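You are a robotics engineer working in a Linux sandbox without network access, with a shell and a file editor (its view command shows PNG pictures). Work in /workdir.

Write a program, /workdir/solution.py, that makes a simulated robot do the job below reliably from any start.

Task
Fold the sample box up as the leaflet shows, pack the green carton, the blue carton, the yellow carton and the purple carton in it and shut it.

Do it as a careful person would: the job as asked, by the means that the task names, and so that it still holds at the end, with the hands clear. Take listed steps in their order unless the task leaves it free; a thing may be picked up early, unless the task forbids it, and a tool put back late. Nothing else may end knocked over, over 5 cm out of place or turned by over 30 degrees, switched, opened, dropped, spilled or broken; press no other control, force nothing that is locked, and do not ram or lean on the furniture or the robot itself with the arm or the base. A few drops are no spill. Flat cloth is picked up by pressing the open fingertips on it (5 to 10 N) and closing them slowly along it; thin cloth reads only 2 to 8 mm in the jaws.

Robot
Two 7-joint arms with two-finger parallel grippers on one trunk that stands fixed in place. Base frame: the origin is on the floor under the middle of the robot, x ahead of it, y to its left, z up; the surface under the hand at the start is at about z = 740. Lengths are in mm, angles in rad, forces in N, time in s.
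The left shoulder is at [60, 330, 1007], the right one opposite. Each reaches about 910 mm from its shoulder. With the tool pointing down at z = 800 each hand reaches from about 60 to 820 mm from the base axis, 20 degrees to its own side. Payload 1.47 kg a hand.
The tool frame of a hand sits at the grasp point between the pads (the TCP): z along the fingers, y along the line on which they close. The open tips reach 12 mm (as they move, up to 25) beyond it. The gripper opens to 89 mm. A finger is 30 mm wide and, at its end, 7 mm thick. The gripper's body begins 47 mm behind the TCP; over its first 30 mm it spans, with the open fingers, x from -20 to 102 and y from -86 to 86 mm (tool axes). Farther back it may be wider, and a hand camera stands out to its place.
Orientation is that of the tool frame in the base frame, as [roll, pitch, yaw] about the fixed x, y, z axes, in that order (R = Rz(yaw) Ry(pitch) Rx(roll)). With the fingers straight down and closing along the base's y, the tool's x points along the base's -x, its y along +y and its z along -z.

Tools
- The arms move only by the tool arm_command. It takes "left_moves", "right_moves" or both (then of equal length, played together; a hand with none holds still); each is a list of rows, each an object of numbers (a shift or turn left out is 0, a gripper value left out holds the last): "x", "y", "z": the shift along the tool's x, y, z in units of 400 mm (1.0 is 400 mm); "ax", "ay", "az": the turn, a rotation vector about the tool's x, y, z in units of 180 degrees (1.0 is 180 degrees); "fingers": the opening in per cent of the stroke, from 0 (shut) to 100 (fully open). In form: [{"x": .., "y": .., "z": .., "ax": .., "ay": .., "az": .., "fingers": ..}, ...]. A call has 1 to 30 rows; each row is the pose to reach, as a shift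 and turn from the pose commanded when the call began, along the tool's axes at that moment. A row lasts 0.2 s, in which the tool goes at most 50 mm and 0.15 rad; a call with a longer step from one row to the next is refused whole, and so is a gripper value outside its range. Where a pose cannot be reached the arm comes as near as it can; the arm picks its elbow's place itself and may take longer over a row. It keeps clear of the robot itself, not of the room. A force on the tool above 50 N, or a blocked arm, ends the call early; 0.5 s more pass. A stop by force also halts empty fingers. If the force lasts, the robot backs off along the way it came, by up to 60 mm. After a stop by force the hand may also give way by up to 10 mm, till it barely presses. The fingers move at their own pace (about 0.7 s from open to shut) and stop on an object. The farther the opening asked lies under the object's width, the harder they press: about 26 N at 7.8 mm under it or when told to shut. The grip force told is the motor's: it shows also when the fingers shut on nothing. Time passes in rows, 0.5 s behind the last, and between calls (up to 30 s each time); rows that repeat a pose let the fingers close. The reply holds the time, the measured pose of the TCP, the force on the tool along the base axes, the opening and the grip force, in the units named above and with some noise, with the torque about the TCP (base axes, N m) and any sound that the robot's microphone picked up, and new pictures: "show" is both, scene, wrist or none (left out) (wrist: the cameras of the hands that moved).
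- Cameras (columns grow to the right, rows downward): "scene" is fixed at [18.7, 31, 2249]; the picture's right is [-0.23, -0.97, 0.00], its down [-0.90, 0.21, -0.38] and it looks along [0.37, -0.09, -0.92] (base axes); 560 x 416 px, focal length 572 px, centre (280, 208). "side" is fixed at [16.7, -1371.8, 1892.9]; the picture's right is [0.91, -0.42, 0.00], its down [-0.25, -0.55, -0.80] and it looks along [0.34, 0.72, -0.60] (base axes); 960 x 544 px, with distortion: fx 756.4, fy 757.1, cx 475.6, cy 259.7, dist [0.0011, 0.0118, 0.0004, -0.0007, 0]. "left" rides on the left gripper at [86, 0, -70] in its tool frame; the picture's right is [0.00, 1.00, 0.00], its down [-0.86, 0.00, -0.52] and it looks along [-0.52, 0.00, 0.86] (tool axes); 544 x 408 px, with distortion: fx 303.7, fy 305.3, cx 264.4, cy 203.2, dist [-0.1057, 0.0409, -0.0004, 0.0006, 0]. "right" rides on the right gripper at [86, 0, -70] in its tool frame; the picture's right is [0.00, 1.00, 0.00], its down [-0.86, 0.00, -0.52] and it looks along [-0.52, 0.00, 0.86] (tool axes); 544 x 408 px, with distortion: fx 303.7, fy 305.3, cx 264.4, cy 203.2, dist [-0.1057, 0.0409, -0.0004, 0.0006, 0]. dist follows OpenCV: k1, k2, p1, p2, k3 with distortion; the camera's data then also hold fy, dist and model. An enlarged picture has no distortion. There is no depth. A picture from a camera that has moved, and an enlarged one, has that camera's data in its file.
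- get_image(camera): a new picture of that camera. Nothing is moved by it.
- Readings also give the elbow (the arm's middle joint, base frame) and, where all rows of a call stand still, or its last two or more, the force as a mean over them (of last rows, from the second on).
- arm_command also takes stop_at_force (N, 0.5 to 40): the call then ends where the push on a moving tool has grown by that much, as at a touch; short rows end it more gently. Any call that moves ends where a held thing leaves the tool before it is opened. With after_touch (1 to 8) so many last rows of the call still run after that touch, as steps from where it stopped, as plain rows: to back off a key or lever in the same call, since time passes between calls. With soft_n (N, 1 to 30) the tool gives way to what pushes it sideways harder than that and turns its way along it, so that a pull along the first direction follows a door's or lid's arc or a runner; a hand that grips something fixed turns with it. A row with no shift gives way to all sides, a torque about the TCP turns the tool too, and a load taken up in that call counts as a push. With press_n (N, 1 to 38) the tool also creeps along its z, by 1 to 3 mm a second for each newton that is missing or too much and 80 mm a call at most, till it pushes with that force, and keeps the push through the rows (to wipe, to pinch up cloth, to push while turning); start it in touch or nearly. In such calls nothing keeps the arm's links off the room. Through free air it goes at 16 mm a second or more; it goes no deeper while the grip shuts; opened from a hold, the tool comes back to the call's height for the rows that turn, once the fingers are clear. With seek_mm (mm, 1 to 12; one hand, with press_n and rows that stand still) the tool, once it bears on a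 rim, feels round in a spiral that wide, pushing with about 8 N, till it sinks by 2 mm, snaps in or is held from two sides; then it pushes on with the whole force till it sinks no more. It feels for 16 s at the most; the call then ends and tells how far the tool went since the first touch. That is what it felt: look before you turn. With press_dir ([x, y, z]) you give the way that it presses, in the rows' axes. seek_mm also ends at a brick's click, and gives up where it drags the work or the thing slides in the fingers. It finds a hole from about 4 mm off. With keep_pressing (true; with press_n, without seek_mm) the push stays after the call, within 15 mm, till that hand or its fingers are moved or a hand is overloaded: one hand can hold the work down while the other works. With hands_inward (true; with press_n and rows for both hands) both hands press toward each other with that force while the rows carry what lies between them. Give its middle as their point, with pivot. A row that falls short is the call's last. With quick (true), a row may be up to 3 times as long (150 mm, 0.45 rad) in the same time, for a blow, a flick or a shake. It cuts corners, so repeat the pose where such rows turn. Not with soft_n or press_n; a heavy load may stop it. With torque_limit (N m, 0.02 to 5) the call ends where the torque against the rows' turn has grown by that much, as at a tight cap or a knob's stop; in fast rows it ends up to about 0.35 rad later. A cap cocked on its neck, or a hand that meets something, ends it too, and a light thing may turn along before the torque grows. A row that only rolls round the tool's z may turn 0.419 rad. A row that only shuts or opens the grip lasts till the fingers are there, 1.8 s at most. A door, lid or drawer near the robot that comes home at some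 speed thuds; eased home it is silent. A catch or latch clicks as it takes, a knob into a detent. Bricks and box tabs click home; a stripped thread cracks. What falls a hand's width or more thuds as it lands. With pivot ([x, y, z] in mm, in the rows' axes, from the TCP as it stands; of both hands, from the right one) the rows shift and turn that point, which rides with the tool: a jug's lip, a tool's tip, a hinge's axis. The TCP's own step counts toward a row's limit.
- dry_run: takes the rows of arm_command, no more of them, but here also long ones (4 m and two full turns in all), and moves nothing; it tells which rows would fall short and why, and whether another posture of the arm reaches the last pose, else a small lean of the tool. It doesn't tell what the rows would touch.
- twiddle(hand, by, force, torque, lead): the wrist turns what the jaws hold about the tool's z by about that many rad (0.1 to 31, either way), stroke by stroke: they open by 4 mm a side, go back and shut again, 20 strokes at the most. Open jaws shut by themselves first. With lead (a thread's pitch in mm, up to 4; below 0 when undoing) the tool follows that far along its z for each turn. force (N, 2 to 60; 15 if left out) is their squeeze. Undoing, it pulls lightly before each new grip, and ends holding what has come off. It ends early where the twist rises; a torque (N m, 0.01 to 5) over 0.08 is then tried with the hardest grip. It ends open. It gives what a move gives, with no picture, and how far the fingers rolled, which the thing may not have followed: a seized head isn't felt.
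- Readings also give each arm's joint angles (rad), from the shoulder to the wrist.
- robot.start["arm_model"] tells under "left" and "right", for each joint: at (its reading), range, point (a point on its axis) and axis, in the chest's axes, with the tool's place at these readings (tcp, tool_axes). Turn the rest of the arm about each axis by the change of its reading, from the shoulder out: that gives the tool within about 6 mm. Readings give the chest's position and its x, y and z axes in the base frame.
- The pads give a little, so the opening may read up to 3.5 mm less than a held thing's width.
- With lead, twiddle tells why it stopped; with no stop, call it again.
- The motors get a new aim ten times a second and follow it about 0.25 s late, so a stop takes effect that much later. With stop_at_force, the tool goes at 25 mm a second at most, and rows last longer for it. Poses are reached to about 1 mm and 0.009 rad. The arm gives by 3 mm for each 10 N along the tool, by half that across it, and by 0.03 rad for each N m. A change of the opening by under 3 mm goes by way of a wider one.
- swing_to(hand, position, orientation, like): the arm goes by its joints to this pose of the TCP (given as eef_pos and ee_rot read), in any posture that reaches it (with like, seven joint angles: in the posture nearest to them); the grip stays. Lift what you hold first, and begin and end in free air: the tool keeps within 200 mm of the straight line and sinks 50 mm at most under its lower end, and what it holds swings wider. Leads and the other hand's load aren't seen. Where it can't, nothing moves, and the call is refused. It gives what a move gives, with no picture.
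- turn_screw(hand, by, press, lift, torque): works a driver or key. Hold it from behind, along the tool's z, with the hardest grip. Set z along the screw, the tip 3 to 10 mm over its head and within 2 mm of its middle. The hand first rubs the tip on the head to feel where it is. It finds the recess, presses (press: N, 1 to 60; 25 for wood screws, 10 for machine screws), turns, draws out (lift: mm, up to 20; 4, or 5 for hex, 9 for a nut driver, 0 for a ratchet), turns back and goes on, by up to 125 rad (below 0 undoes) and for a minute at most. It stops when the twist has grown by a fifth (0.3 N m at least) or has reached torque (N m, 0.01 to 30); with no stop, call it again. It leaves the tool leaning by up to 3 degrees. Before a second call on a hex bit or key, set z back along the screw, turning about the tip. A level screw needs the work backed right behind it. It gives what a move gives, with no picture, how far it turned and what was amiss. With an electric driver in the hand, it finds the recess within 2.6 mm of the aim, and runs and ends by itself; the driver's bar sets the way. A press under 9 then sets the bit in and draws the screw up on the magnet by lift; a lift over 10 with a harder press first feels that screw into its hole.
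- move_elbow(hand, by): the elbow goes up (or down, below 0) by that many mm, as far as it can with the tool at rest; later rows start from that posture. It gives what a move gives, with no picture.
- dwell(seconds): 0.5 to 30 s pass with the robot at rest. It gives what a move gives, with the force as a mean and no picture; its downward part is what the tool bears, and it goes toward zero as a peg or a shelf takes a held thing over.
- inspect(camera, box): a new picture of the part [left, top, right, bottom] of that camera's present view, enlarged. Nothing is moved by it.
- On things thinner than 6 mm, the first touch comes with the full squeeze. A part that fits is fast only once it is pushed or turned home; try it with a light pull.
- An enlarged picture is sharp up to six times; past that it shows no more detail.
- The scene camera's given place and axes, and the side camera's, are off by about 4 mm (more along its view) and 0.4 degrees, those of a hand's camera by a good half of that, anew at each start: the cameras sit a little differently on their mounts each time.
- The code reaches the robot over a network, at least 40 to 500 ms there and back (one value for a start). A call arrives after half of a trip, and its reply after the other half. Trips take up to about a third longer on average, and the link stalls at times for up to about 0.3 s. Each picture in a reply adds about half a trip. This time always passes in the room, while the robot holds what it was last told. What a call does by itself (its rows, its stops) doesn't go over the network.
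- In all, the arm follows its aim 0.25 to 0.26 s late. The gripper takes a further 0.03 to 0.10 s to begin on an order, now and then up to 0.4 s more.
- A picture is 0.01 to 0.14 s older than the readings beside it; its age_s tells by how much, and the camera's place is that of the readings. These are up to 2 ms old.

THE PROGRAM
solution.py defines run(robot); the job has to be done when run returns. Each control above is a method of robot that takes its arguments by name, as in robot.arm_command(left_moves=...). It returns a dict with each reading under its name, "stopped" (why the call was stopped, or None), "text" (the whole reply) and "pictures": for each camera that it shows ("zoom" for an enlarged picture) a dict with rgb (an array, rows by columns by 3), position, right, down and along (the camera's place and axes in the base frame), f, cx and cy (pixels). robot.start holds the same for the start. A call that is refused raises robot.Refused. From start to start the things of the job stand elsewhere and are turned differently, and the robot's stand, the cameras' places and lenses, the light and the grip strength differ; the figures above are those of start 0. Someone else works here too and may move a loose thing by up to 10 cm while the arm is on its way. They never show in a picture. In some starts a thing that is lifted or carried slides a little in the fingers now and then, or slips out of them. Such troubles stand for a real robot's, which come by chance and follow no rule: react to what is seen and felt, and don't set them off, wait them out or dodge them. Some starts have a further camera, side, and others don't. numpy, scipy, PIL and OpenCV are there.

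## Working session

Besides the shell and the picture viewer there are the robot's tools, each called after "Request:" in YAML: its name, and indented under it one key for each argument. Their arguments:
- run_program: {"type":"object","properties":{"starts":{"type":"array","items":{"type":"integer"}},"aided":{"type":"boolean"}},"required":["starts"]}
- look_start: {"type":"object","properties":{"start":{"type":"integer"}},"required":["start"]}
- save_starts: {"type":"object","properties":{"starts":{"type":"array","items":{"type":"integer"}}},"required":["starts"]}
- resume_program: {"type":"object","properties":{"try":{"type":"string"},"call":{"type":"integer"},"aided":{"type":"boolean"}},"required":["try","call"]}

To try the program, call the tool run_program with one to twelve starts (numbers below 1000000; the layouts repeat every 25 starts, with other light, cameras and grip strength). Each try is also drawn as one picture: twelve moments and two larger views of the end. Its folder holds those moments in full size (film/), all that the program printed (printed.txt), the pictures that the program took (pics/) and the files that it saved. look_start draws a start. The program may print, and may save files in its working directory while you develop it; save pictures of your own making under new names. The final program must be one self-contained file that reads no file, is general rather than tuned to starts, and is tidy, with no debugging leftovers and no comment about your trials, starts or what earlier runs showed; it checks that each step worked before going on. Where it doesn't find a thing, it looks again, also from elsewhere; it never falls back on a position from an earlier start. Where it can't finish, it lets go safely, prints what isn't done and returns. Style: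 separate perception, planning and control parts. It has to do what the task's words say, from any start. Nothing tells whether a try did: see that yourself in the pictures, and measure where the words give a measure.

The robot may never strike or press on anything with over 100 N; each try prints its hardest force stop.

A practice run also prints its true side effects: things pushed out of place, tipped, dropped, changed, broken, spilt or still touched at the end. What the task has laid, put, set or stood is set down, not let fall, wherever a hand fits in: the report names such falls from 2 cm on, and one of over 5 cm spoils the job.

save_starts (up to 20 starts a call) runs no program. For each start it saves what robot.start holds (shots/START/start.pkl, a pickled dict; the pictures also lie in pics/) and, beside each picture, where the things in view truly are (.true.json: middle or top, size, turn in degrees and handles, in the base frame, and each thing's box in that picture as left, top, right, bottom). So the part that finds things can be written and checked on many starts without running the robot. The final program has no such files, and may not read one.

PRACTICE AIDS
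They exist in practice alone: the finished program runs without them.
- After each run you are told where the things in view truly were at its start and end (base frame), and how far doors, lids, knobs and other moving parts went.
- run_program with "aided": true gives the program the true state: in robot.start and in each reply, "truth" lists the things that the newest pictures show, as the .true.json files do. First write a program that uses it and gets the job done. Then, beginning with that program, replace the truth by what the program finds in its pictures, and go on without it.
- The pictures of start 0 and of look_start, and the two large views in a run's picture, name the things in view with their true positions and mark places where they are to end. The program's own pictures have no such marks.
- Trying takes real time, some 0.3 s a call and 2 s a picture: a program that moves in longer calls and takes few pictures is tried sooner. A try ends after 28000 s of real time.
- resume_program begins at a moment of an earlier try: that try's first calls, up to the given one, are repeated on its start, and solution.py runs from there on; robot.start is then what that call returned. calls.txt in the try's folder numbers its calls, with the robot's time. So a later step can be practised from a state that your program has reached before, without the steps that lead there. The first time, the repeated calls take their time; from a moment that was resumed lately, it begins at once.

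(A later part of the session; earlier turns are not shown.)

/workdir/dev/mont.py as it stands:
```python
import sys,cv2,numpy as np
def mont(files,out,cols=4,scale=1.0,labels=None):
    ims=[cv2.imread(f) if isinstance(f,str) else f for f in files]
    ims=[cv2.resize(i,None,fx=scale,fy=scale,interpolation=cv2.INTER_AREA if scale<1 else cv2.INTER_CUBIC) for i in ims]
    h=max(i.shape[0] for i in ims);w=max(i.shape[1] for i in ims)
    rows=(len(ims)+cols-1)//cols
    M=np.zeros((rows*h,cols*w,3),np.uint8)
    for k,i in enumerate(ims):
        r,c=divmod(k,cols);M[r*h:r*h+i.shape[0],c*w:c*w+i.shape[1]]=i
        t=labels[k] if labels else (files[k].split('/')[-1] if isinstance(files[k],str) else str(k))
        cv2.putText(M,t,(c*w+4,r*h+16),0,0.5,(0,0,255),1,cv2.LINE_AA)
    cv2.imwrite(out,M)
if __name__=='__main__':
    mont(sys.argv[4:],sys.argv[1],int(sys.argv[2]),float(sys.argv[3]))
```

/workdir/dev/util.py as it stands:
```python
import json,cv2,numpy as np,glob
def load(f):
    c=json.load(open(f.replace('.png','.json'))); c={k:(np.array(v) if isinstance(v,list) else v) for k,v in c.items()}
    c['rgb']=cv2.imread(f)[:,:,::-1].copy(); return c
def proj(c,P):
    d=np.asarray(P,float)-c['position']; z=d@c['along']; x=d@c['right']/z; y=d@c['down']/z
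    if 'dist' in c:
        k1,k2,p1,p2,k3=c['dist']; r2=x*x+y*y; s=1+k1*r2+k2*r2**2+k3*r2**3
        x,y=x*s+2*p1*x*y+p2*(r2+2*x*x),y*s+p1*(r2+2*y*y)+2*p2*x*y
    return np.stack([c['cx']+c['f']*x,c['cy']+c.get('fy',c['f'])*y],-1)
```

Request:
run_program:
  starts: [0,6,7,15,21,13]
  aided: true

```text
start 0: the program ran to its end; ended at 46 s after 28 calls; force stops 0; side effects: none; picture: runs/043_start0/film.png
truly, at the start (base frame, mm): sample box middle [542.0, 40.0, 742.0], turned 166.0 degrees; green carton middle [721.0, 269.0, 750.0], turned -174.0 degrees; sample box inside top [541.0, 38.0, 743.0], turned 166.0 degrees; blue carton middle [690.0, 185.0, 750.0], turned -108.0 degrees; yellow carton middle [402.0, -325.0, 750.0], turned 160.0 degrees; purple carton middle [534.0, -446.0, 750.0], turned 95.0 degrees; sample box lid flap middle [490.0, -169.0, 742.0], turned to -0.0 degrees (shut 90.0, open 0.0); sample box right lid wing middle [394.0, -78.0, 742.0], turned to 0.0 degrees (shut 90.0, open 0.0); sample box lid middle [506.0, -104.0, 742.0], turned to 0.0 degrees (shut 90.0, open 0.0); sample box back wall middle [523.0, -35.0, 742.0], turned to -0.0 degrees (shut 90.0, open 0.0); sample box right back ear middle [403.0, -4.0, 742.0], turned to 0.0 degrees (shut 90.0, open 0.0); sample box left lid wing middle [616.0, -134.0, 742.0], turned to 0.0 degrees (shut 90.0, open 0.0); sample box left back ear middle [643.0, -64.0, 742.0], turned to 0.0 degrees (shut 90.0, open 0.0); sample box right side middle [421.0, 70.0, 742.0], turned to -0.0 degrees (shut 90.0, open 0.0); sample box left side middle [662.0, 10.0, 742.0], turned to -0.0 degrees (shut 90.0, open 0.0); sample box front wall middle [560.0, 114.0, 742.0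], turned to -0.0 degrees (shut 90.0, open 0.0)
truly, at the end (base frame, mm): sample box middle [542.0, 40.0, 742.0], turned 166.0 degrees; green carton middle [721.0, 269.0, 750.0], turned -174.0 degrees; sample box inside top [541.0, 38.0, 743.0], turned 166.0 degrees; blue carton middle [690.0, 185.0, 750.0], turned -108.0 degrees; yellow carton middle [402.0, -325.0, 750.0], turned 160.0 degrees; purple carton middle [534.0, -446.0, 750.0], turned 95.0 degrees; sample box lid flap middle [490.0, -169.0, 742.0], turned to -0.0 degrees (shut 90.0, open 0.0); sample box right front ear middle [440.0, 145.0, 742.0], turned to -0.0 degrees (shut 90.0, open 0.0); white plug middle [403.0, -594.0, 746.0], turned 177.0 degrees; green plug middle [477.0, -582.0, 746.0], turned 177.0 degrees; red plug middle [440.0, -606.0, 746.0], turned 177.0 degrees; black plug middle [514.0, -582.0, 746.0], turned 177.0 degrees; sample box inner wall middle [570.0, 155.0, 742.0], turned to 0.0 degrees (shut 90.0, open 0.0); sample box right lid wing middle [394.0, -78.0, 742.0], turned to 0.0 degrees (shut 90.0, open 0.0); sample box lid middle [506.0, -104.0, 742.0], turned to 0.0 degrees (shut 90.0, open 0.0); blue plug middle [551.0, -594.0, 746.0], turned 177.0 degrees
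truly, parts that move: sample box lid flap turns from 90 (shut) to 0 (open) degrees: -0 at the start, -0 to -0 on the way, -0 at the end; sample box right lid wing turns from 90 (shut) to 0 (open) degrees: 0 at the start, 0 to 0 on the way, 0 at the end; sample box lid turns from 90 (shut) to 0 (open) degrees: 0 at the start, 0 to 0 on the way, 0 at the end; sample box back wall turns from 90 (shut) to 0 (open) degrees: -0 at the start, -0 to -0 on the way, -0 at the end; sample box right back ear turns from 90 (shut) to 0 (open) degrees: 0 at the start, 0 to 0 on the way, 0 at the end; sample box left lid wing turns from 90 (shut) to 0 (open) degrees: 0 at the start, 0 to 0 on the way, 0 at the end; sample box left back ear turns from 90 (shut) to 0 (open) degrees: 0 at the start, 0 to 0 on the way, 0 at the end; sample box right side turns from 90 (shut) to 0 (open) degrees: -0 at the start, -0 to -0 on the way, -0 at the end
t 7.3
None
None
B 541.5686447951379 39.997061745448974 165.8629683650872
None
None [0.0, -0.02, 0.77, 1.75, -0.21, 1.19, 0.83]
None [0.13, 0.59, 0.84, 1.16, -0.43, 1.56, -0.51]
None [-0.24, -0.22, 0.83, 2.31, 0.23, 0.63, 1.25]
None [-0.08, -0.31, 0.83, 2.68, -0.12, 0.11, 0.56]
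None
None [0.08, -0.05, 0.66, 1.78, -0.18, 1.18, 0.79]
None [0.14, 0.53, 0.75, 1.21, -0.35, 1.53, -0.56]
None [-0.11, -0.22, 0.69, 2.34, 0.2, 0.62, 1.26]
None [-0.04, -0.32, 0.76, 2.7, -0.15, 0.11, 0.56]
t 45.5

start 6: the program ran to its end; ended at 54 s after 28 calls; force stops 0; side effects: none; picture: runs/043_start6/film.png
truly, at the start (base frame, mm): sample box middle [509.0, 2.0, 742.0], turned 87.0 degrees; green carton middle [382.0, 224.0, 750.0], turned 72.0 degrees; sample box inside top [508.0, 2.0, 743.0], turned 87.0 degrees; blue carton middle [493.0, 257.0, 750.0], turned -120.0 degrees; yellow carton middle [569.0, -295.0, 750.0], turned 54.0 degrees; purple carton middle [478.0, -194.0, 750.0], turned -120.0 degrees; sample box right back ear middle [440.0, 130.0, 742.0], turned to 0.0 degrees (shut 90.0, open 0.0); sample box left lid wing middle [353.0, -104.0, 742.0], turned to 0.0 degrees (shut 90.0, open 0.0); sample box right lid wing middle [365.0, 125.0, 742.0], turned to 0.0 degrees (shut 90.0, open 0.0); sample box left back ear middle [427.0, -117.0, 742.0], turned to 0.0 degrees (shut 90.0, open 0.0); sample box right side middle [516.0, 126.0, 742.0], turned to -0.0 degrees (shut 90.0, open 0.0); sample box left side middle [503.0, -122.0, 742.0], turned to -0.0 degrees (shut 90.0, open 0.0); sample box lid middle [361.0, 10.0, 742.0], turned to 0.0 degrees (shut 90.0, open 0.0); sample box back wall middle [433.0, 7.0, 742.0], turned to -0.0 degrees (shut 90.0, open 0.0); sample box right front ear middle [593.0, 122.0, 742.0], turned to -0.0 degrees (shut 90.0, open 0.0); sample box lid flap middle [294.0, 14.0, 742.0], turned to -0.0 degrees (shut 90.0, open 0.0)
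truly, at the end (base frame, mm): sample box middle [509.0, 2.0, 742.0], turned 87.0 degrees; green carton middle [382.0, 224.0, 750.0], turned 72.0 degrees; sample box inside top [508.0, 2.0, 743.0], turned 87.0 degrees; blue carton middle [493.0, 257.0, 750.0], turned -120.0 degrees; yellow carton middle [569.0, -295.0, 750.0], turned 54.0 degrees; purple carton middle [478.0, -194.0, 750.0], turned -120.0 degrees; green plug middle [427.0, -482.0, 746.0], turned 177.0 degrees; white plug middle [353.0, -494.0, 746.0], turned 177.0 degrees; black plug middle [464.0, -482.0, 746.0], turned 177.0 degrees; red plug middle [390.0, -506.0, 746.0], turned 177.0 degrees; blue plug middle [501.0, -494.0, 746.0], turned 177.0 degrees; yellow plug middle [538.0, -506.0, 746.0], turned 177.0 degrees; sample box right lid wing middle [365.0, 125.0, 742.0], turned to 0.0 degrees (shut 90.0, open 0.0); sample box right back ear middle [440.0, 130.0, 742.0], turned to 0.0 degrees (shut 90.0, open 0.0); sample box left back ear middle [427.0, -117.0, 742.0], turned to 0.0 degrees (shut 90.0, open 0.0); sample box left lid wing middle [353.0, -104.0, 742.0], turned to 0.0 degrees (shut 90.0, open 0.0)
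truly, parts that move: sample box right back ear turns from 90 (shut) to 0 (open) degrees: 0 at the start, 0 to 0 on the way, 0 at the end; sample box left lid wing turns from 90 (shut) to 0 (open) degrees: 0 at the start, 0 to 0 on the way, 0 at the end; sample box right lid wing turns from 90 (shut) to 0 (open) degrees: 0 at the start, 0 to 0 on the way, 0 at the end; sample box left back ear turns from 90 (shut) to 0 (open) degrees: 0 at the start, 0 to 0 on the way, 0 at the end; sample box right side turns from 90 (shut) to 0 (open) degrees: -0 at the start, -0 to -0 on the way, -0 at the end; sample box left side turns from 90 (shut) to 0 (open) degrees: -0 at the start, -0 to -0 on the way, -0 at the end; sample box lid turns from 90 (shut) to 0 (open) degrees: 0 at the start, 0 to 0 on the way, 0 at the end; sample box back wall turns from 90 (shut) to 0 (open) degrees: -0 at the start, -0 to -0 on the way, -0 at the end
t 7.7
None
None
B 509.19999999993934 2.4000000083018596 86.94656379139657
None
None [0.01, -0.29, 0.74, 1.96, -0.01, 1.18, 0.75]
None [0.12, 0.27, 0.71, 1.52, -0.18, 1.41, -0.55]
None [-0.1, -0.5, 0.77, 2.49, 0.46, 0.7, 1.16]
None [0.17, -0.55, 0.79, 2.84, 0.2, 0.2, 0.45]
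None
None [0.0, -0.23, 0.78, 1.91, -0.05, 1.18, 0.8]
None [0.11, 0.31, 0.75, 1.49, -0.21, 1.43, -0.52]
None [-0.14, -0.48, 0.81, 2.47, 0.46, 0.7, 1.17]
None [0.13, -0.54, 0.84, 2.82, 0.19, 0.2, 0.48]
t 53.2

start 7: the program ran to its end; ended at 52 s after 28 calls; force stops 0; side effects: none; picture: runs/043_start7/film.png
truly, at the start (base frame, mm): sample box middle [591.0, 56.0, 742.0], turned 109.0 degrees; green carton middle [636.0, 253.0, 750.0], turned -13.0 degrees; sample box inside top [590.0, 56.0, 743.0], turned 109.0 degrees; blue carton middle [477.0, 309.0, 750.0], turned 62.0 degrees; yellow carton middle [491.0, -197.0, 750.0], turned 11.0 degrees; purple carton middle [729.0, -212.0, 750.0], turned -141.0 degrees; sample box right back ear middle [480.0, 149.0, 742.0], turned to 0.0 degrees (shut 90.0, open 0.0); sample box right lid wing middle [412.0, 117.0, 742.0], turned to 0.0 degrees (shut 90.0, open 0.0); sample box right side middle [552.0, 174.0, 742.0], turned to -0.0 degrees (shut 90.0, open 0.0); sample box left lid wing middle [486.0, -100.0, 742.0], turned to 0.0 degrees (shut 90.0, open 0.0); sample box lid middle [451.0, 9.0, 742.0], turned to 0.0 degrees (shut 90.0, open 0.0); sample box back wall middle [519.0, 32.0, 742.0], turned to -0.0 degrees (shut 90.0, open 0.0); sample box left back ear middle [559.0, -85.0, 742.0], turned to 0.0 degrees (shut 90.0, open 0.0); sample box lid flap middle [387.0, -13.0, 742.0], turned to -0.0 degrees (shut 90.0, open 0.0); sample box right front ear middle [625.0, 198.0, 742.0], turned to -0.0 degrees (shut 90.0, open 0.0); sample box left side middle [631.0, -61.0, 742.0], turned to -0.0 degrees (shut 90.0, open 0.0)
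truly, at the end (base frame, mm): sample box middle [591.0, 56.0, 742.0], turned 109.0 degrees; green carton middle [636.0, 253.0, 750.0], turned -13.0 degrees; sample box inside top [590.0, 56.0, 743.0], turned 109.0 degrees; blue carton middle [477.0, 309.0, 750.0], turned 62.0 degrees; yellow carton middle [491.0, -197.0, 750.0], turned 11.0 degrees; purple carton middle [729.0, -212.0, 750.0], turned -141.0 degrees; white plug middle [453.0, -494.0, 746.0], turned 177.0 degrees; red plug middle [490.0, -506.0, 746.0], turned 177.0 degrees; green plug middle [527.0, -482.0, 746.0], turned 177.0 degrees; black plug middle [564.0, -482.0, 746.0], turned 177.0 degrees; sample box right back ear middle [480.0, 149.0, 742.0], turned to 0.0 degrees (shut 90.0, open 0.0); sample box right lid wing middle [412.0, 117.0, 742.0], turned to 0.0 degrees (shut 90.0, open 0.0); sample box right side middle [552.0, 174.0, 742.0], turned to -0.0 degrees (shut 90.0, open 0.0); blue plug middle [601.0, -494.0, 746.0], turned 177.0 degrees; sample box left lid wing middle [486.0, -100.0, 742.0], turned to 0.0 degrees (shut 90.0, open 0.0); yellow plug middle [638.0, -506.0, 746.0], turned 177.0 degrees
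truly, parts that move: sample box right back ear turns from 90 (shut) to 0 (open) degrees: 0 at the start, 0 to 0 on the way, 0 at the end; sample box right lid wing turns from 90 (shut) to 0 (open) degrees: 0 at the start, 0 to 0 on the way, 0 at the end; sample box right side turns from 90 (shut) to 0 (open) degrees: -0 at the start, -0 to -0 on the way, -0 at the end; sample box left lid wing turns from 90 (shut) to 0 (open) degrees: 0 at the start, 0 to 0 on the way, 0 at the end; sample box lid turns from 90 (shut) to 0 (open) degrees: 0 at the start, 0 to 0 on the way, 0 at the end; sample box back wall turns from 90 (shut) to 0 (open) degrees: -0 at the start, -0 to -0 on the way, -0 at the end; sample box left back ear turns from 90 (shut) to 0 (open) degrees: 0 at the start, 0 to 0 on the way, 0 at the end; sample box lid flap turns from 90 (shut) to 0 (open) degrees: -0 at the start, -0 to -0 on the way, -0 at the end
t 8.0
None
None
B 591.2 56.399999999639995 108.81103979157429
None
None [-0.04, -0.09, 0.68, 1.82, -0.13, 1.16, 0.68]
None [0.08, 0.48, 0.71, 1.27, -0.3, 1.5, -0.64]
None [-0.2, -0.24, 0.69, 2.35, 0.28, 0.64, 1.11]
None [0.01, -0.32, 0.64, 2.74, 0.01, 0.08, 0.32]
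None
None [0.18, 0.16, 0.69, 1.58, -0.34, 1.25, 0.93]
None [0.33, 0.76, 0.78, 0.84, -0.51, 1.69, -0.51]
None [-0.07, -0.05, 0.72, 2.2, -0.02, 0.62, 1.48]
None [-0.09, -0.13, 0.8, 2.51, -0.69, 0.19, 1.03]
t 51.6

start 15: the program ran to its end; ended at 40 s after 28 calls; force stops 0; side effects: none; picture: runs/043_start15/film.png
truly, at the start (base frame, mm): sample box middle [600.0, -101.0, 742.0], turned -136.0 degrees; green carton middle [594.0, 247.0, 750.0], turned 14.0 degrees; sample box inside top [601.0, -102.0, 743.0], turned -136.0 degrees; blue carton middle [502.0, 130.0, 750.0], turned -5.0 degrees; yellow carton middle [457.0, -274.0, 750.0], turned -105.0 degrees; purple carton middle [789.0, -338.0, 750.0], turned 101.0 degrees; sample box right front ear middle [458.0, -132.0, 742.0], turned to -0.0 degrees (shut 90.0, open 0.0); sample box right side middle [511.0, -188.0, 742.0], turned to -0.0 degrees (shut 90.0, open 0.0); sample box right back ear middle [564.0, -242.0, 742.0], turned to 0.0 degrees (shut 90.0, open 0.0); sample box right lid wing middle [623.0, -289.0, 742.0], turned to 0.0 degrees (shut 90.0, open 0.0); sample box inner wall middle [518.0, -17.0, 742.0], turned to 0.0 degrees (shut 90.0, open 0.0); sample box front wall middle [547.0, -46.0, 742.0], turned to -0.0 degrees (shut 90.0, open 0.0); sample box wall top middle [532.0, -31.0, 742.0], turned to 0.0 degrees (shut 90.0, open 0.0); sample box back wall middle [654.0, -156.0, 742.0], turned to -0.0 degrees (shut 90.0, open 0.0); sample box left front ear middle [635.0, 40.0, 742.0], turned to -0.0 degrees (shut 90.0, open 0.0)
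truly, at the end (base frame, mm): sample box middle [600.0, -101.0, 742.0], turned -136.0 degrees; green carton middle [594.0, 247.0, 750.0], turned 14.0 degrees; sample box inside top [601.0, -102.0, 743.0], turned -136.0 degrees; blue carton middle [502.0, 130.0, 750.0], turned -5.0 degrees; yellow carton middle [457.0, -274.0, 750.0], turned -105.0 degrees; purple carton middle [789.0, -338.0, 750.0], turned 101.0 degrees; sample box right side middle [511.0, -188.0, 742.0], turned to -0.0 degrees (shut 90.0, open 0.0); sample box right back ear middle [564.0, -242.0, 742.0], turned to 0.0 degrees (shut 90.0, open 0.0); sample box right front ear middle [458.0, -132.0, 742.0], turned to -0.0 degrees (shut 90.0, open 0.0); white plug middle [453.0, -594.0, 746.0], turned 177.0 degrees; sample box right lid wing middle [623.0, -289.0, 742.0], turned to 0.0 degrees (shut 90.0, open 0.0); green plug middle [527.0, -582.0, 746.0], turned 177.0 degrees; red plug middle [490.0, -606.0, 746.0], turned 177.0 degrees; black plug middle [564.0, -582.0, 746.0], turned 177.0 degrees; blue plug middle [601.0, -594.0, 746.0], turned 177.0 degrees
truly, parts that move: sample box right front ear turns from 90 (shut) to 0 (open) degrees: -0 at the start, -0 to -0 on the way, -0 at the end; sample box right side turns from 90 (shut) to 0 (open) degrees: -0 at the start, -0 to -0 on the way, -0 at the end; sample box right back ear turns from 90 (shut) to 0 (open) degrees: 0 at the start, 0 to 0 on the way, 0 at the end; sample box right lid wing turns from 90 (shut) to 0 (open) degrees: 0 at the start, 0 to 0 on the way, 0 at the end; sample box inner wall turns from 90 (shut) to 0 (open) degrees: 0 at the start, 0 to 0 on the way, 0 at the end; sample box front wall turns from 90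 (shut) to 0 (open) degrees: -0 at the start, -0 to -0 on the way, -0 at the end; sample box wall top turns from 90 (shut) to 0 (open) degrees: 0 at the start, 0 to 0 on the way, 0 at the end; sample box back wall turns from 90 (shut) to 0 (open) degrees: -0 at the start, -0 to -0 on the way, -0 at the end
t 7.2
None
None
B 600.1403393464859 -101.24221691699428 -135.96258171462992
None
None [0.61, 0.83, 0.62, 0.58, -0.7, 1.63, 0.91]
   ! left hand out of reach, approached as far as the arm can: row 2 (row 2: the arm is stretched; short by 10.0 mm and 0.122 rad)
out of reach [0.69, 0.94, 0.61, 0.36, -0.71, 1.7, 0.73]
None [0.2, 0.44, 0.6, 1.66, -0.42, 0.8, 1.76]
None [0.22, 0.35, 0.6, 1.99, -1.03, 0.48, 1.23]
None
None [0.04, 0.02, 0.37, 1.72, -0.14, 1.13, 0.46]
None [0.11, 0.6, 0.46, 1.0, -0.26, 1.59, -0.9]
None [-0.04, -0.04, 0.29, 2.18, 0.18, 0.65, 0.93]
None [0.2, -0.14, 0.16, 2.63, 0.23, 0.04, -0.2]
t 39.4

start 21: the program ran to its end; ended at 57 s after 28 calls; force stops 0; side effects: none; picture: runs/043_start21/film.png
truly, at the start (base frame, mm): sample box middle [392.0, 76.0, 742.0], turned 161.0 degrees; green carton middle [610.0, 322.0, 750.0], turned -50.0 degrees; sample box inside top [392.0, 75.0, 743.0], turned 161.0 degrees; blue carton middle [366.0, 302.0, 750.0], turned -175.0 degrees; yellow carton middle [521.0, -268.0, 750.0], turned -91.0 degrees; purple carton middle [319.0, -286.0, 750.0], turned -29.0 degrees; sample box inner wall middle [430.0, 188.0, 742.0], turned to 0.0 degrees (shut 90.0, open 0.0); sample box wall top middle [424.0, 169.0, 742.0], turned to 0.0 degrees (shut 90.0, open 0.0); sample box front wall middle [417.0, 149.0, 742.0], turned to -0.0 degrees (shut 90.0, open 0.0); box leaflet middle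 [749.0, -64.0, 873.0], turned -87.0 degrees; sample box left lid wing middle [453.0, -103.0, 742.0], turned to 0.0 degrees (shut 90.0, open 0.0); sample box left front ear middle [534.0, 110.0, 742.0], turned to -0.0 degrees (shut 90.0, open 0.0); sample box right front ear middle [300.0, 189.0, 742.0], turned to -0.0 degrees (shut 90.0, open 0.0); sample box left back ear middle [486.0, -35.0, 742.0], turned to 0.0 degrees (shut 90.0, open 0.0); sample box left side middle [510.0, 37.0, 742.0], turned to -0.0 degrees (shut 90.0, open 0.0); sample box right side middle [275.0, 116.0, 742.0], turned to -0.0 degrees (shut 90.0, open 0.0)
truly, at the end (base frame, mm): sample box middle [392.0, 76.0, 742.0], turned 161.0 degrees; green carton middle [610.0, 322.0, 750.0], turned -50.0 degrees; sample box inside top [392.0, 75.0, 743.0], turned 161.0 degrees; blue carton middle [366.0, 302.0, 750.0], turned -175.0 degrees; yellow carton middle [521.0, -268.0, 750.0], turned -91.0 degrees; purple carton middle [319.0, -286.0, 750.0], turned -29.0 degrees; black plug middle [364.0, -482.0, 746.0], turned 177.0 degrees; green plug middle [327.0, -482.0, 746.0], turned 177.0 degrees; blue plug middle [401.0, -494.0, 746.0], turned 177.0 degrees; yellow plug middle [438.0, -506.0, 746.0], turned 177.0 degrees; red plug middle [290.0, -506.0, 746.0], turned 177.0 degrees; white plug middle [253.0, -494.0, 746.0], turned 177.0 degrees; sample box inner wall middle [430.0, 188.0, 742.0], turned to 0.0 degrees (shut 90.0, open 0.0); sample box right front ear middle [300.0, 189.0, 742.0], turned to -0.0 degrees (shut 90.0, open 0.0); sample box wall top middle [424.0, 169.0, 742.0], turned to 0.0 degrees (shut 90.0, open 0.0); sample box front wall middle [417.0, 149.0, 742.0],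 turned to -0.0 degrees (shut 90.0, open 0.0)
truly, parts that move: sample box inner wall turns from 90 (shut) to 0 (open) degrees: 0 at the start, 0 to 0 on the way, 0 at the end; sample box wall top turns from 90 (shut) to 0 (open) degrees: 0 at the start, 0 to 0 on the way, 0 at the end; sample box front wall turns from 90 (shut) to 0 (open) degrees: -0 at the start, -0 to -0 on the way, -0 at the end; sample box left lid wing turns from 90 (shut) to 0 (open) degrees: 0 at the start, 0 to 0 on the way, 0 at the end; sample box left front ear turns from 90 (shut) to 0 (open) degrees: -0 at the start, -0 to -0 on the way, -0 at the end; sample box right front ear turns from 90 (shut) to 0 (open) degrees: -0 at the start, -0 to -0 on the way, -0 at the end; sample box left back ear turns from 90 (shut) to 0 (open) degrees: 0 at the start, 0 to 0 on the way, 0 at the end; sample box left side turns from 90 (shut) to 0 (open) degrees: -0 at the start, -0 to -0 on the way, -0 at the end
t 7.9
None
None
B 392.0632838298592 76.11623700971079 161.2575148667787
None
None [0.1, -0.6, 0.67, 2.15, 0.17, 1.25, 0.69]
None [0.29, -0.08, 0.49, 1.87, 0.04, 1.34, -0.63]
None [0.08, -0.87, 0.69, 2.7, 0.62, 0.88, 1.14]
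None [0.49, -0.96, 0.81, 3.02, 0.44, 0.47, 0.49]
None
None [-0.03, -0.45, 0.9, 1.98, 0.13, 1.25, 0.82]
None [0.12, 0.14, 0.83, 1.68, -0.11, 1.37, -0.44]
None [-0.05, -0.78, 0.92, 2.56, 0.69, 0.85, 1.21]
None [0.28, -0.8, 1.04, 2.83, 0.47, 0.41, 0.54]
t 56.5

start 13: the program ran to its end; ended at 56 s after 28 calls; force stops 0; side effects: none; picture: runs/043_start13/film.png
truly, at the start (base frame, mm): sample box middle [554.0, 138.0, 742.0], turned 168.0 degrees; green carton middle [495.0, 354.0, 750.0], turned 74.0 degrees; sample box inside top [554.0, 136.0, 743.0], turned 168.0 degrees; blue carton middle [394.0, 305.0, 750.0], turned -140.0 degrees; yellow carton middle [467.0, -247.0, 750.0], turned 56.0 degrees; purple carton middle [345.0, -44.0, 750.0], turned 29.0 degrees; sample box lid flap middle [509.0, -73.0, 742.0], turned to -0.0 degrees (shut 90.0, open 0.0); sample box right front ear middle [449.0, 239.0, 742.0], turned to -0.0 degrees (shut 90.0, open 0.0); sample box right side middle [433.0, 164.0, 742.0], turned to -0.0 degrees (shut 90.0, open 0.0); sample box lid middle [523.0, -7.0, 742.0], turned to 0.0 degrees (shut 90.0, open 0.0); sample box left lid wing middle [634.0, -34.0, 742.0], turned to 0.0 degrees (shut 90.0, open 0.0); sample box right back ear middle [417.0, 90.0, 742.0], turned to 0.0 degrees (shut 90.0, open 0.0); sample box right lid wing middle [410.0, 15.0, 742.0], turned to 0.0 degrees (shut 90.0, open 0.0); sample box back wall middle [538.0, 63.0, 742.0], turned to -0.0 degrees (shut 90.0, open 0.0); sample box front wall middle [570.0, 213.0, 742.0], turned to -0.0 degrees (shut 90.0, open 0.0); sample box wall top middle [575.0, 233.0, 742.0], turned to 0.0 degrees (shut 90.0, open 0.0)
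truly, at the end (base frame, mm): sample box middle [554.0, 138.0, 742.0], turned 168.0 degrees; green carton middle [495.0, 354.0, 750.0], turned 74.0 degrees; sample box inside top [554.0, 136.0, 743.0], turned 168.0 degrees; blue carton middle [394.0, 305.0, 750.0], turned -140.0 degrees; yellow carton middle [467.0, -247.0, 750.0], turned 56.0 degrees; purple carton middle [345.0, -44.0, 750.0], turned 29.0 degrees; green plug middle [427.0, -482.0, 746.0], turned 177.0 degrees; white plug middle [353.0, -494.0, 746.0], turned 177.0 degrees; red plug middle [390.0, -506.0, 746.0], turned 177.0 degrees; black plug middle [464.0, -482.0, 746.0], turned 177.0 degrees; sample box right front ear middle [449.0, 239.0, 742.0], turned to -0.0 degrees (shut 90.0, open 0.0); blue plug middle [501.0, -494.0, 746.0], turned 177.0 degrees; sample box right side middle [433.0, 164.0, 742.0], turned to -0.0 degrees (shut 90.0, open 0.0); yellow plug middle [538.0, -506.0, 746.0], turned 177.0 degrees; sample box inner wall middle [579.0, 253.0, 742.0], turned to 0.0 degrees (shut 90.0, open 0.0); sample box wall top middle [575.0, 233.0, 742.0], turned to 0.0 degrees (shut 90.0, open 0.0)
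truly, parts that move: sample box lid flap turns from 90 (shut) to 0 (open) degrees: -0 at the start, -0 to -0 on the way, -0 at the end; sample box right front ear turns from 90 (shut) to 0 (open) degrees: -0 at the start, -0 to -0 on the way, -0 at the end; sample box right side turns from 90 (shut) to 0 (open) degrees: -0 at the start, -0 to -0 on the way, -0 at the end; sample box lid turns from 90 (shut) to 0 (open) degrees: 0 at the start, 0 to 0 on the way, 0 at the end; sample box left lid wing turns from 90 (shut) to 0 (open) degrees: 0 at the start, 0 to 0 on the way, 0 at the end; sample box right back ear turns from 90 (shut) to 0 (open) degrees: 0 at the start, 0 to 0 on the way, 0 at the end; sample box right lid wing turns from 90 (shut) to 0 (open) degrees: 0 at the start, 0 to 0 on the way, 0 at the end; sample box back wall turns from 90 (shut) to 0 (open) degrees: -0 at the start, -0 to -0 on the way, -0 at the end
t 7.9
None
None
B 554.2 137.6 167.80106379482316
None
None [-0.04, -0.21, 0.56, 1.94, -0.04, 1.12, 0.54]
None [0.05, 0.32, 0.56, 1.44, -0.17, 1.43, -0.78]
None [-0.17, -0.32, 0.56, 2.43, 0.35, 0.66, 0.95]
None [0.15, -0.4, 0.43, 2.84, 0.2, 0.07, 0.06]
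None
None [0.3, 0.32, 0.71, 1.4, -0.46, 1.34, 1.04]
   ! right hand out of reach, approached as far as the arm can: row 11 (row 11: the arm is stretched; short by 5.0 mm and 0.07 rad)
out of reach [0.61, 0.96, 0.65, 0.4, -0.54, 1.82, -0.47]
None [0.22, 0.07, 0.53, 2.08, -0.18, 0.65, 1.67]
None [0.28, 0.02, 0.54, 2.35, -0.92, 0.34, 1.28]
t 55.9
```

```bash
cd /workdir; ls -d --time-style=full-iso -l runs/04[3-9]*; ls runs/043*/ runs/043*/pics | head -60
```

```text
drwxr-xr-x 4 agent agent 4096 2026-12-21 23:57:07.401794715 +0000 runs/043_start0
drwxr-xr-x 4 agent agent 4096 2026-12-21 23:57:14.045794944 +0000 runs/043_start13
drwxr-xr-x 4 agent agent 4096 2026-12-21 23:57:37.733795760 +0000 runs/043_start15
drwxr-xr-x 4 agent agent 4096 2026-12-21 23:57:14.869794972 +0000 runs/043_start21
drwxr-xr-x 4 agent agent 4096 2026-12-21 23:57:42.801795935 +0000 runs/043_start6
drwxr-xr-x 4 agent agent 4096 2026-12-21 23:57:10.309794815 +0000 runs/043_start7
runs/043_start0/:
calls.txt
film
film.png
pics
printed.txt
solution.py
truth.json

runs/043_start0/pics:
000_left.json
000_left.png
000_right.json
000_right.png
000_scene.json
000_scene.png
000_side.json
000_side.png
005_left.json
005_left.png
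006_right.json
006_right.png
008_left.json
008_left.png
009_right.json
009_right.png
013_left.json
013_left.png
016_left.json
016_left.png
018_left.json
018_left.png
021_left.json
021_left.png
026_right.json
026_right.png
028_right.json
028_right.png
031_right.json
031_right.png
033_right.json
033_right.png

runs/043_start13/:
calls.txt
film
film.png
pics
printed.txt
solution.py
truth.json

runs/043_start13/pics:
000_left.json
000_left.png
000_right.json
000_right.png
000_scene.json
000_scene.png
000_side.json
```

```bash
cd /workdir
python3 dev/mont.py /tmp/m.png 4 0.85 runs/043_start21/pics/0{05,06,08,09,13,16,18,21}_*.png runs/043_start7/pics/0{05,06,08,09}_*.png; cat runs/043_start7/pics/005_left.json; python3 - <<'E'
import pickle
s=pickle.load(open('/workdir/shots/0/start.pkl','rb')); print({k:(v if k!='rgb' else v.shape) for k,v in s['pictures']['left'].items()}); print(s.keys())
E
```

```text
{"position": [387.7, 170.6, 1260.3], "right": [0.0008, -1.0, -0.0018], "down": [-0.9699, -0.0012, 0.2434], "along": [-0.2434, 0.0016, -0.9699], "f": 303.7, "cx": 264.4, "cy": 203.2, "fy": 305.3, "dist": [-0.1057, 0.0409, -0.0004, 0.0006, 0], "model": "radial", "age_s": 0.041}{'position': array([ 369.2,  663.5, 1079.3]), 'right': array([-7.e-04,  1.e+00, -8.e-04]), 'down': array([0.856, 0.001, 0.517]), 'along': array([ 5.17e-01, -3.00e-04, -8.56e-01]), 'f': 303.7, 'cx': 264.4, 'cy': 203.2, 'fy': 305.3, 'dist': array([-0.1057,  0.0409, -0.0004,  0.0006,  0.    ]), 'model': 'radial', 'age_s': 0.038, 'rgb': (408, 544, 3)}
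dict_keys(['stopped', 'text', 'time_s', 'left_eef_pos', 'left_ee_rot', 'left_force', 'left_ft_torque', 'left_width', 'left_grip_force', 'left_joint angles', 'left_elbow', 'right_eef_pos', 'right_ee_rot', 'right_force', 'right_ft_torque', 'right_width', 'right_grip_force', 'right_joint angles', 'right_elbow', 'chest position', 'chest axes', 'pictures', 'arm_model'])[ WARN:0@0.060] global loadsave.cpp:275 findDecoder imread_('runs/043_start21/pics/008_*.png'): can't open/read file: check file path/integrity
[ WARN:0@0.076] global loadsave.cpp:275 findDecoder imread_('runs/043_start21/pics/013_*.png'): can't open/read file: check file path/integrity
[ WARN:0@0.089] global loadsave.cpp:275 findDecoder imread_('runs/043_start21/pics/018_*.png'): can't open/read file: check file path/integrity
[ WARN:0@0.147] global loadsave.cpp:275 findDecoder imread_('runs/043_start7/pics/009_*.png'): can't open/read file: check file path/integrity
Traceback (most recent call last):
  File "/workdir/dev/mont.py", line 14, in <module>
    mont(sys.argv[4:],sys.argv[1],int(sys.argv[2]),float(sys.argv[3]))
    ~~~~^^^^^^^^^^^^^^^^^^^^^^^^^^^^^^^^^^^^^^^^^^^^^^^^^^^^^^^^^^^^^^
  File "/workdir/dev/mont.py", line 4, in mont
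    ims=[cv2.resize(i,None,fx=scale,fy=scale,interpolation=cv2.INTER_AREA if scale<1 else cv2.INTER_CUBIC) for i in ims]
         ~~~~~~~~~~^^^^^^^^^^^^^^^^^^^^^^^^^^^^^^^^^^^^^^^^^^^^^^^^^^^^^^^^^^^^^^^^^^^^^^^^^^^^^^^^^^^^^^^
cv2.error: OpenCV(4.12.0) /io/opencv/modules/imgproc/src/resize.cpp:4208: error: (-215:Assertion failed) !ssize.empty() in function 'resize'
```

View /tmp/m.png

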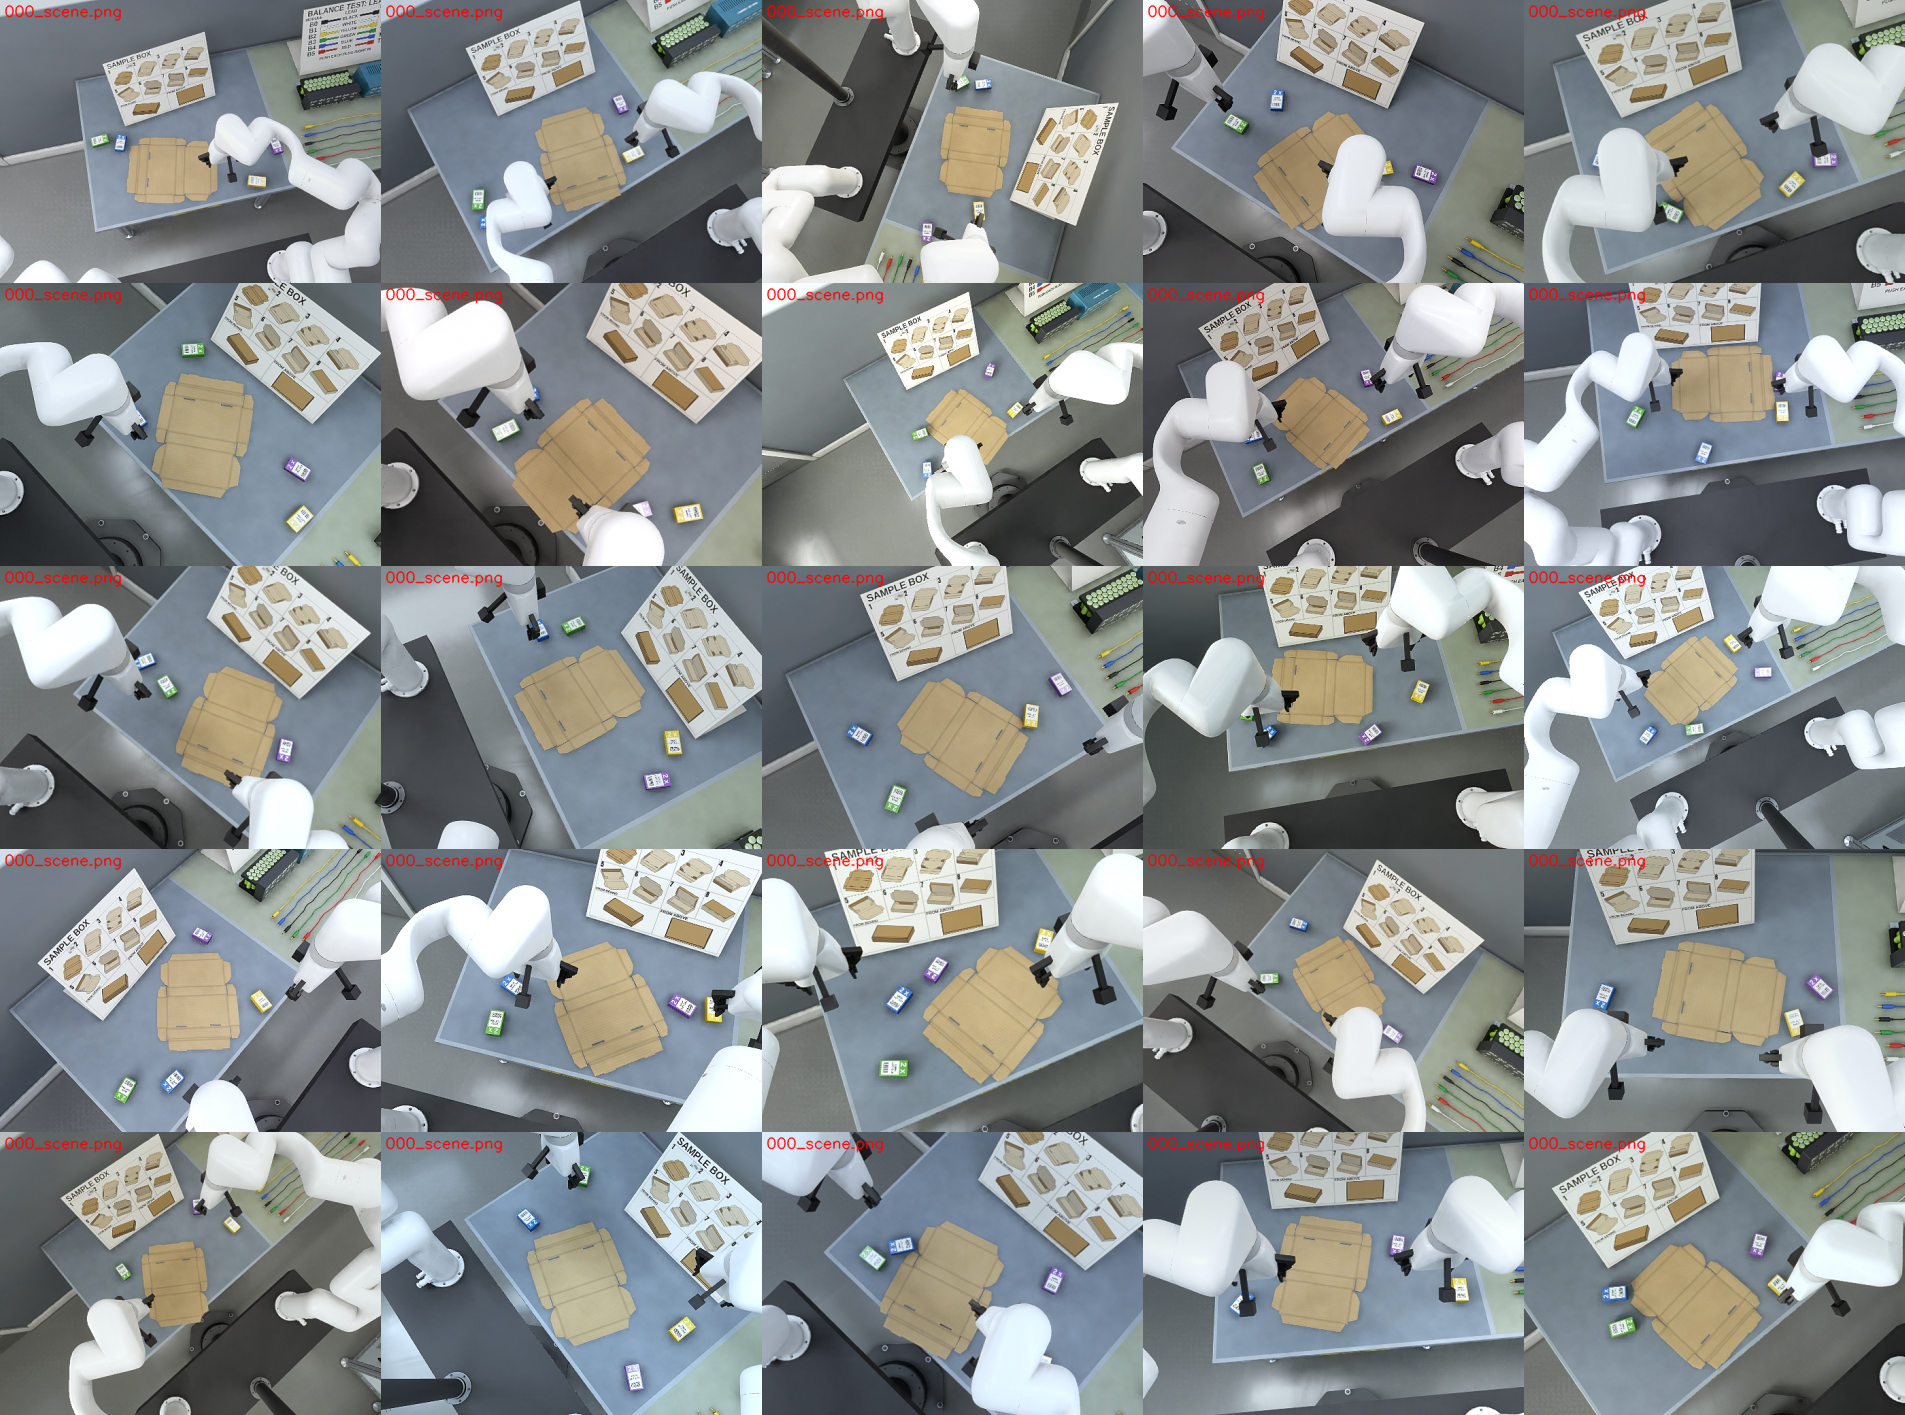

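```bash
cd /workdir; python3 dev/mont.py /tmp/m2.png 4 0.75 $(ls runs/043_start21/pics/*.png | grep -v 000_ | head -8) $(ls runs/043_start7/pics/*.png | grep -v 000_ | head -4)
```

```text
(no output)
```

View /tmp/m2.png

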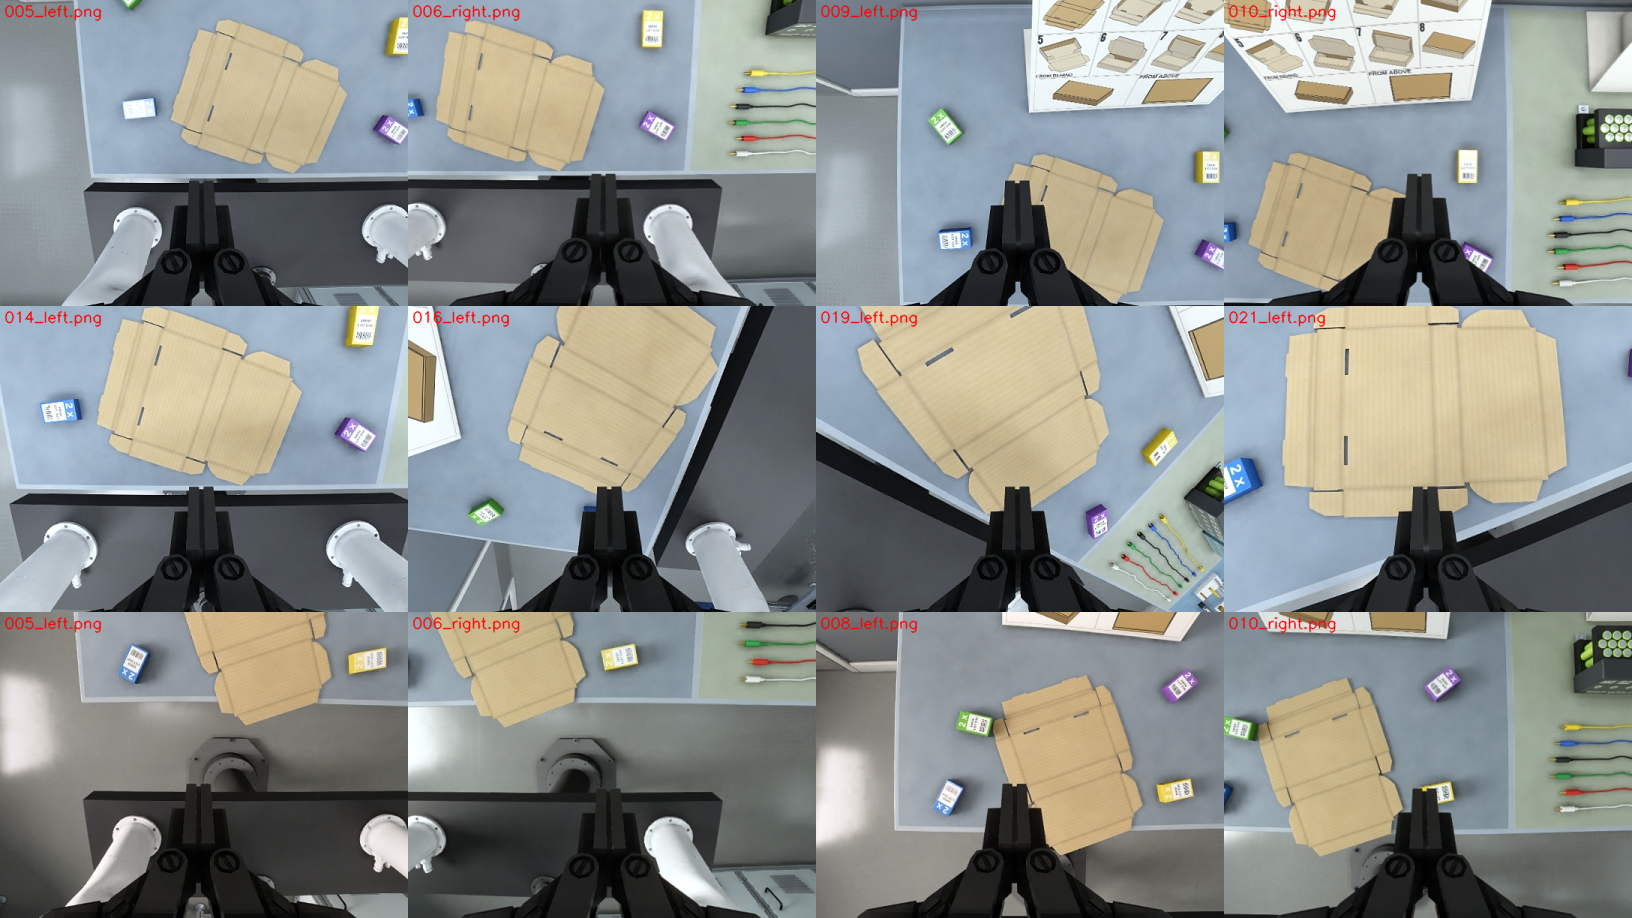

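```bash
cd /workdir; cat > /tmp/st.py <<'E'
import sys,json,glob,numpy as np,cv2
sys.path.insert(0,'/workdir/dev')
from util import *
np.set_printoptions(precision=2,suppress=True,linewidth=200)
def rz(a): a=np.radians(a); return np.array([[np.cos(a),-np.sin(a),0],[np.sin(a),np.cos(a),0],[0,0,1]])
R={}
def samp(c,P):
    uv=proj(c,P); H,W=c['rgb'].shape[:2]
    ok=(uv[:,0]>2)&(uv[:,0]<W-3)&(uv[:,1]>2)&(uv[:,1]<H-3)
    if ok.sum()<len(P)*0.5: return None
    v=c['rgb'][uv[ok,1].round().astype(int),uv[ok,0].round().astype(int)].astype(float)
    return v
def feat(v): l=np.log(v+12); return np.c_[l[:,0]-l[:,1],l[:,2]-l[:,1],l.max(1)]
files=[(f,json.load(open(f.split('pics')[0]+'truth.json'))) for f in sorted(glob.glob('runs/043_*/pics/*.png')) if 'left' in f or 'right' in f]
for i in range(25):
    T={}
    for f in glob.glob(f'shots/{i}/pics/*.true.json'):
        d=json.load(open(f)); T.update({t['name']:t for t in (d if isinstance(d,list) else d['things'])})
    files+=[(f,T) for f in glob.glob(f'shots/{i}/pics/*.png') if 'left' in f or 'right' in f]
rng=np.random.default_rng(0)
for f,T in files:
    c=load(f); b=T['sample box']; o=np.array([*b['centre'][:2],740])
    P=rng.uniform((-100,-50,3),(100,190,3),(200,3))@rz(b['yaw']).T+o
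    v=samp(c,P)
    if v is None: continue
    card=np.median(feat(v),0)
    a=rng.uniform(0,6.28,400); P=np.c_[np.cos(a)*230,47+np.sin(a)*230,0*a]@rz(b['yaw']).T+o; P=P[P[:,0]>420]
    v=samp(c,P)
    if v is None: continue
    mat=np.median(feat(v),0)
    if card[2]<4.5: continue
    R.setdefault('mat',[]).append(mat); R.setdefault('card',[]).append(card); R.setdefault('card-mat',[]).append(card-mat)
    for k in ('green','blue','yellow','purple'):
        t=T.get(k+' carton')
        if not t: continue
        P=rng.uniform((-20,-35,21),(20,35,21),(300,3))@rz(t['yaw']).T+np.array([*t['centre'][:2],740])
        v=samp(c,P)
        if v is None: continue
        F=feat(v)-mat
        if np.median(F[:,2])<-0.8: continue
        d=np.hypot(F[:,0],F[:,1]); s=F[d>=np.percentile(d,75)]
        R.setdefault(k,[]).append(np.median(s,0)); R.setdefault('label',[]).append(np.median(F[F[:,2]>=np.percentile(F[:,2],80)],0))
for k,v in R.items(): print(k,len(v),*np.percentile(v,[2,15,50,85,98],axis=0))
E
python3 /tmp/st.py; python3 - <<'E'
import json
T=json.load(open('/workdir/runs/043_start21/truth.json')); print(T.get('box leaflet')); print([k for k in T])
E
```

```text
mat 102 [-0.14 -0.02  4.96] [-0.11  0.04  5.08] [-0.08  0.08  5.17] [-0.06  0.11  5.3 ] [-0.01  0.12  5.38]
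card 102 [ 0.05 -0.32  5.22] [ 0.08 -0.29  5.27] [ 0.09 -0.23  5.34] [ 0.12 -0.19  5.43] [ 0.15 -0.16  5.52]
card-mat 102 [ 0.14 -0.34  0.05] [ 0.17 -0.33  0.11] [ 0.19 -0.32  0.15] [ 0.19 -0.3   0.25] [ 0.2  -0.27  0.3 ]
green 60 [-0.38 -0.89 -0.2 ] [-0.32 -0.73  0.07] [-0.25 -0.6   0.14] [-0.18 -0.43  0.21] [-0.09 -0.29  0.27]
label 245 [ 0.01 -0.17  0.2 ] [ 0.04 -0.13  0.28] [ 0.07 -0.08  0.38] [ 0.09 -0.02  0.45] [0.11 0.02 0.51]
blue 64 [-0.54 -0.09  0.09] [-0.41  0.2   0.14] [-0.31  0.29  0.2 ] [-0.2   0.34  0.28] [0.08 0.42 0.35]
yellow 63 [ 0.06 -0.99 -0.41] [ 0.1  -0.87  0.23] [ 0.13 -0.61  0.3 ] [ 0.15 -0.41  0.36] [ 0.16 -0.17  0.42]
purple 58 [0.15 0.11 0.06] [0.24 0.23 0.1 ] [0.33 0.4  0.15] [0.41 0.49 0.22] [0.45 0.57 0.26]
{'name': 'box leaflet', 'centre': [749.0, -64.0, 873.0], 'size': [420.0, 193.0, 265.0], 'yaw': -87.0, 'tilt': 0, 'foot_top_z': [740.0, 1005.0]}
['sample box', 'green carton', 'inside', 'blue carton', 'yellow carton', 'purple carton', 'inner wall', 'wall top', 'front wall', 'box leaflet', 'left lid wing', 'left front ear', 'right front ear', 'left back ear', 'left side', 'right side', 'lid flap', 'lid', 'back wall', 'black plug', 'green plug', 'blue plug', 'yellow plug', 'red plug', 'white plug', 'right back ear', 'right lid wing']
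```

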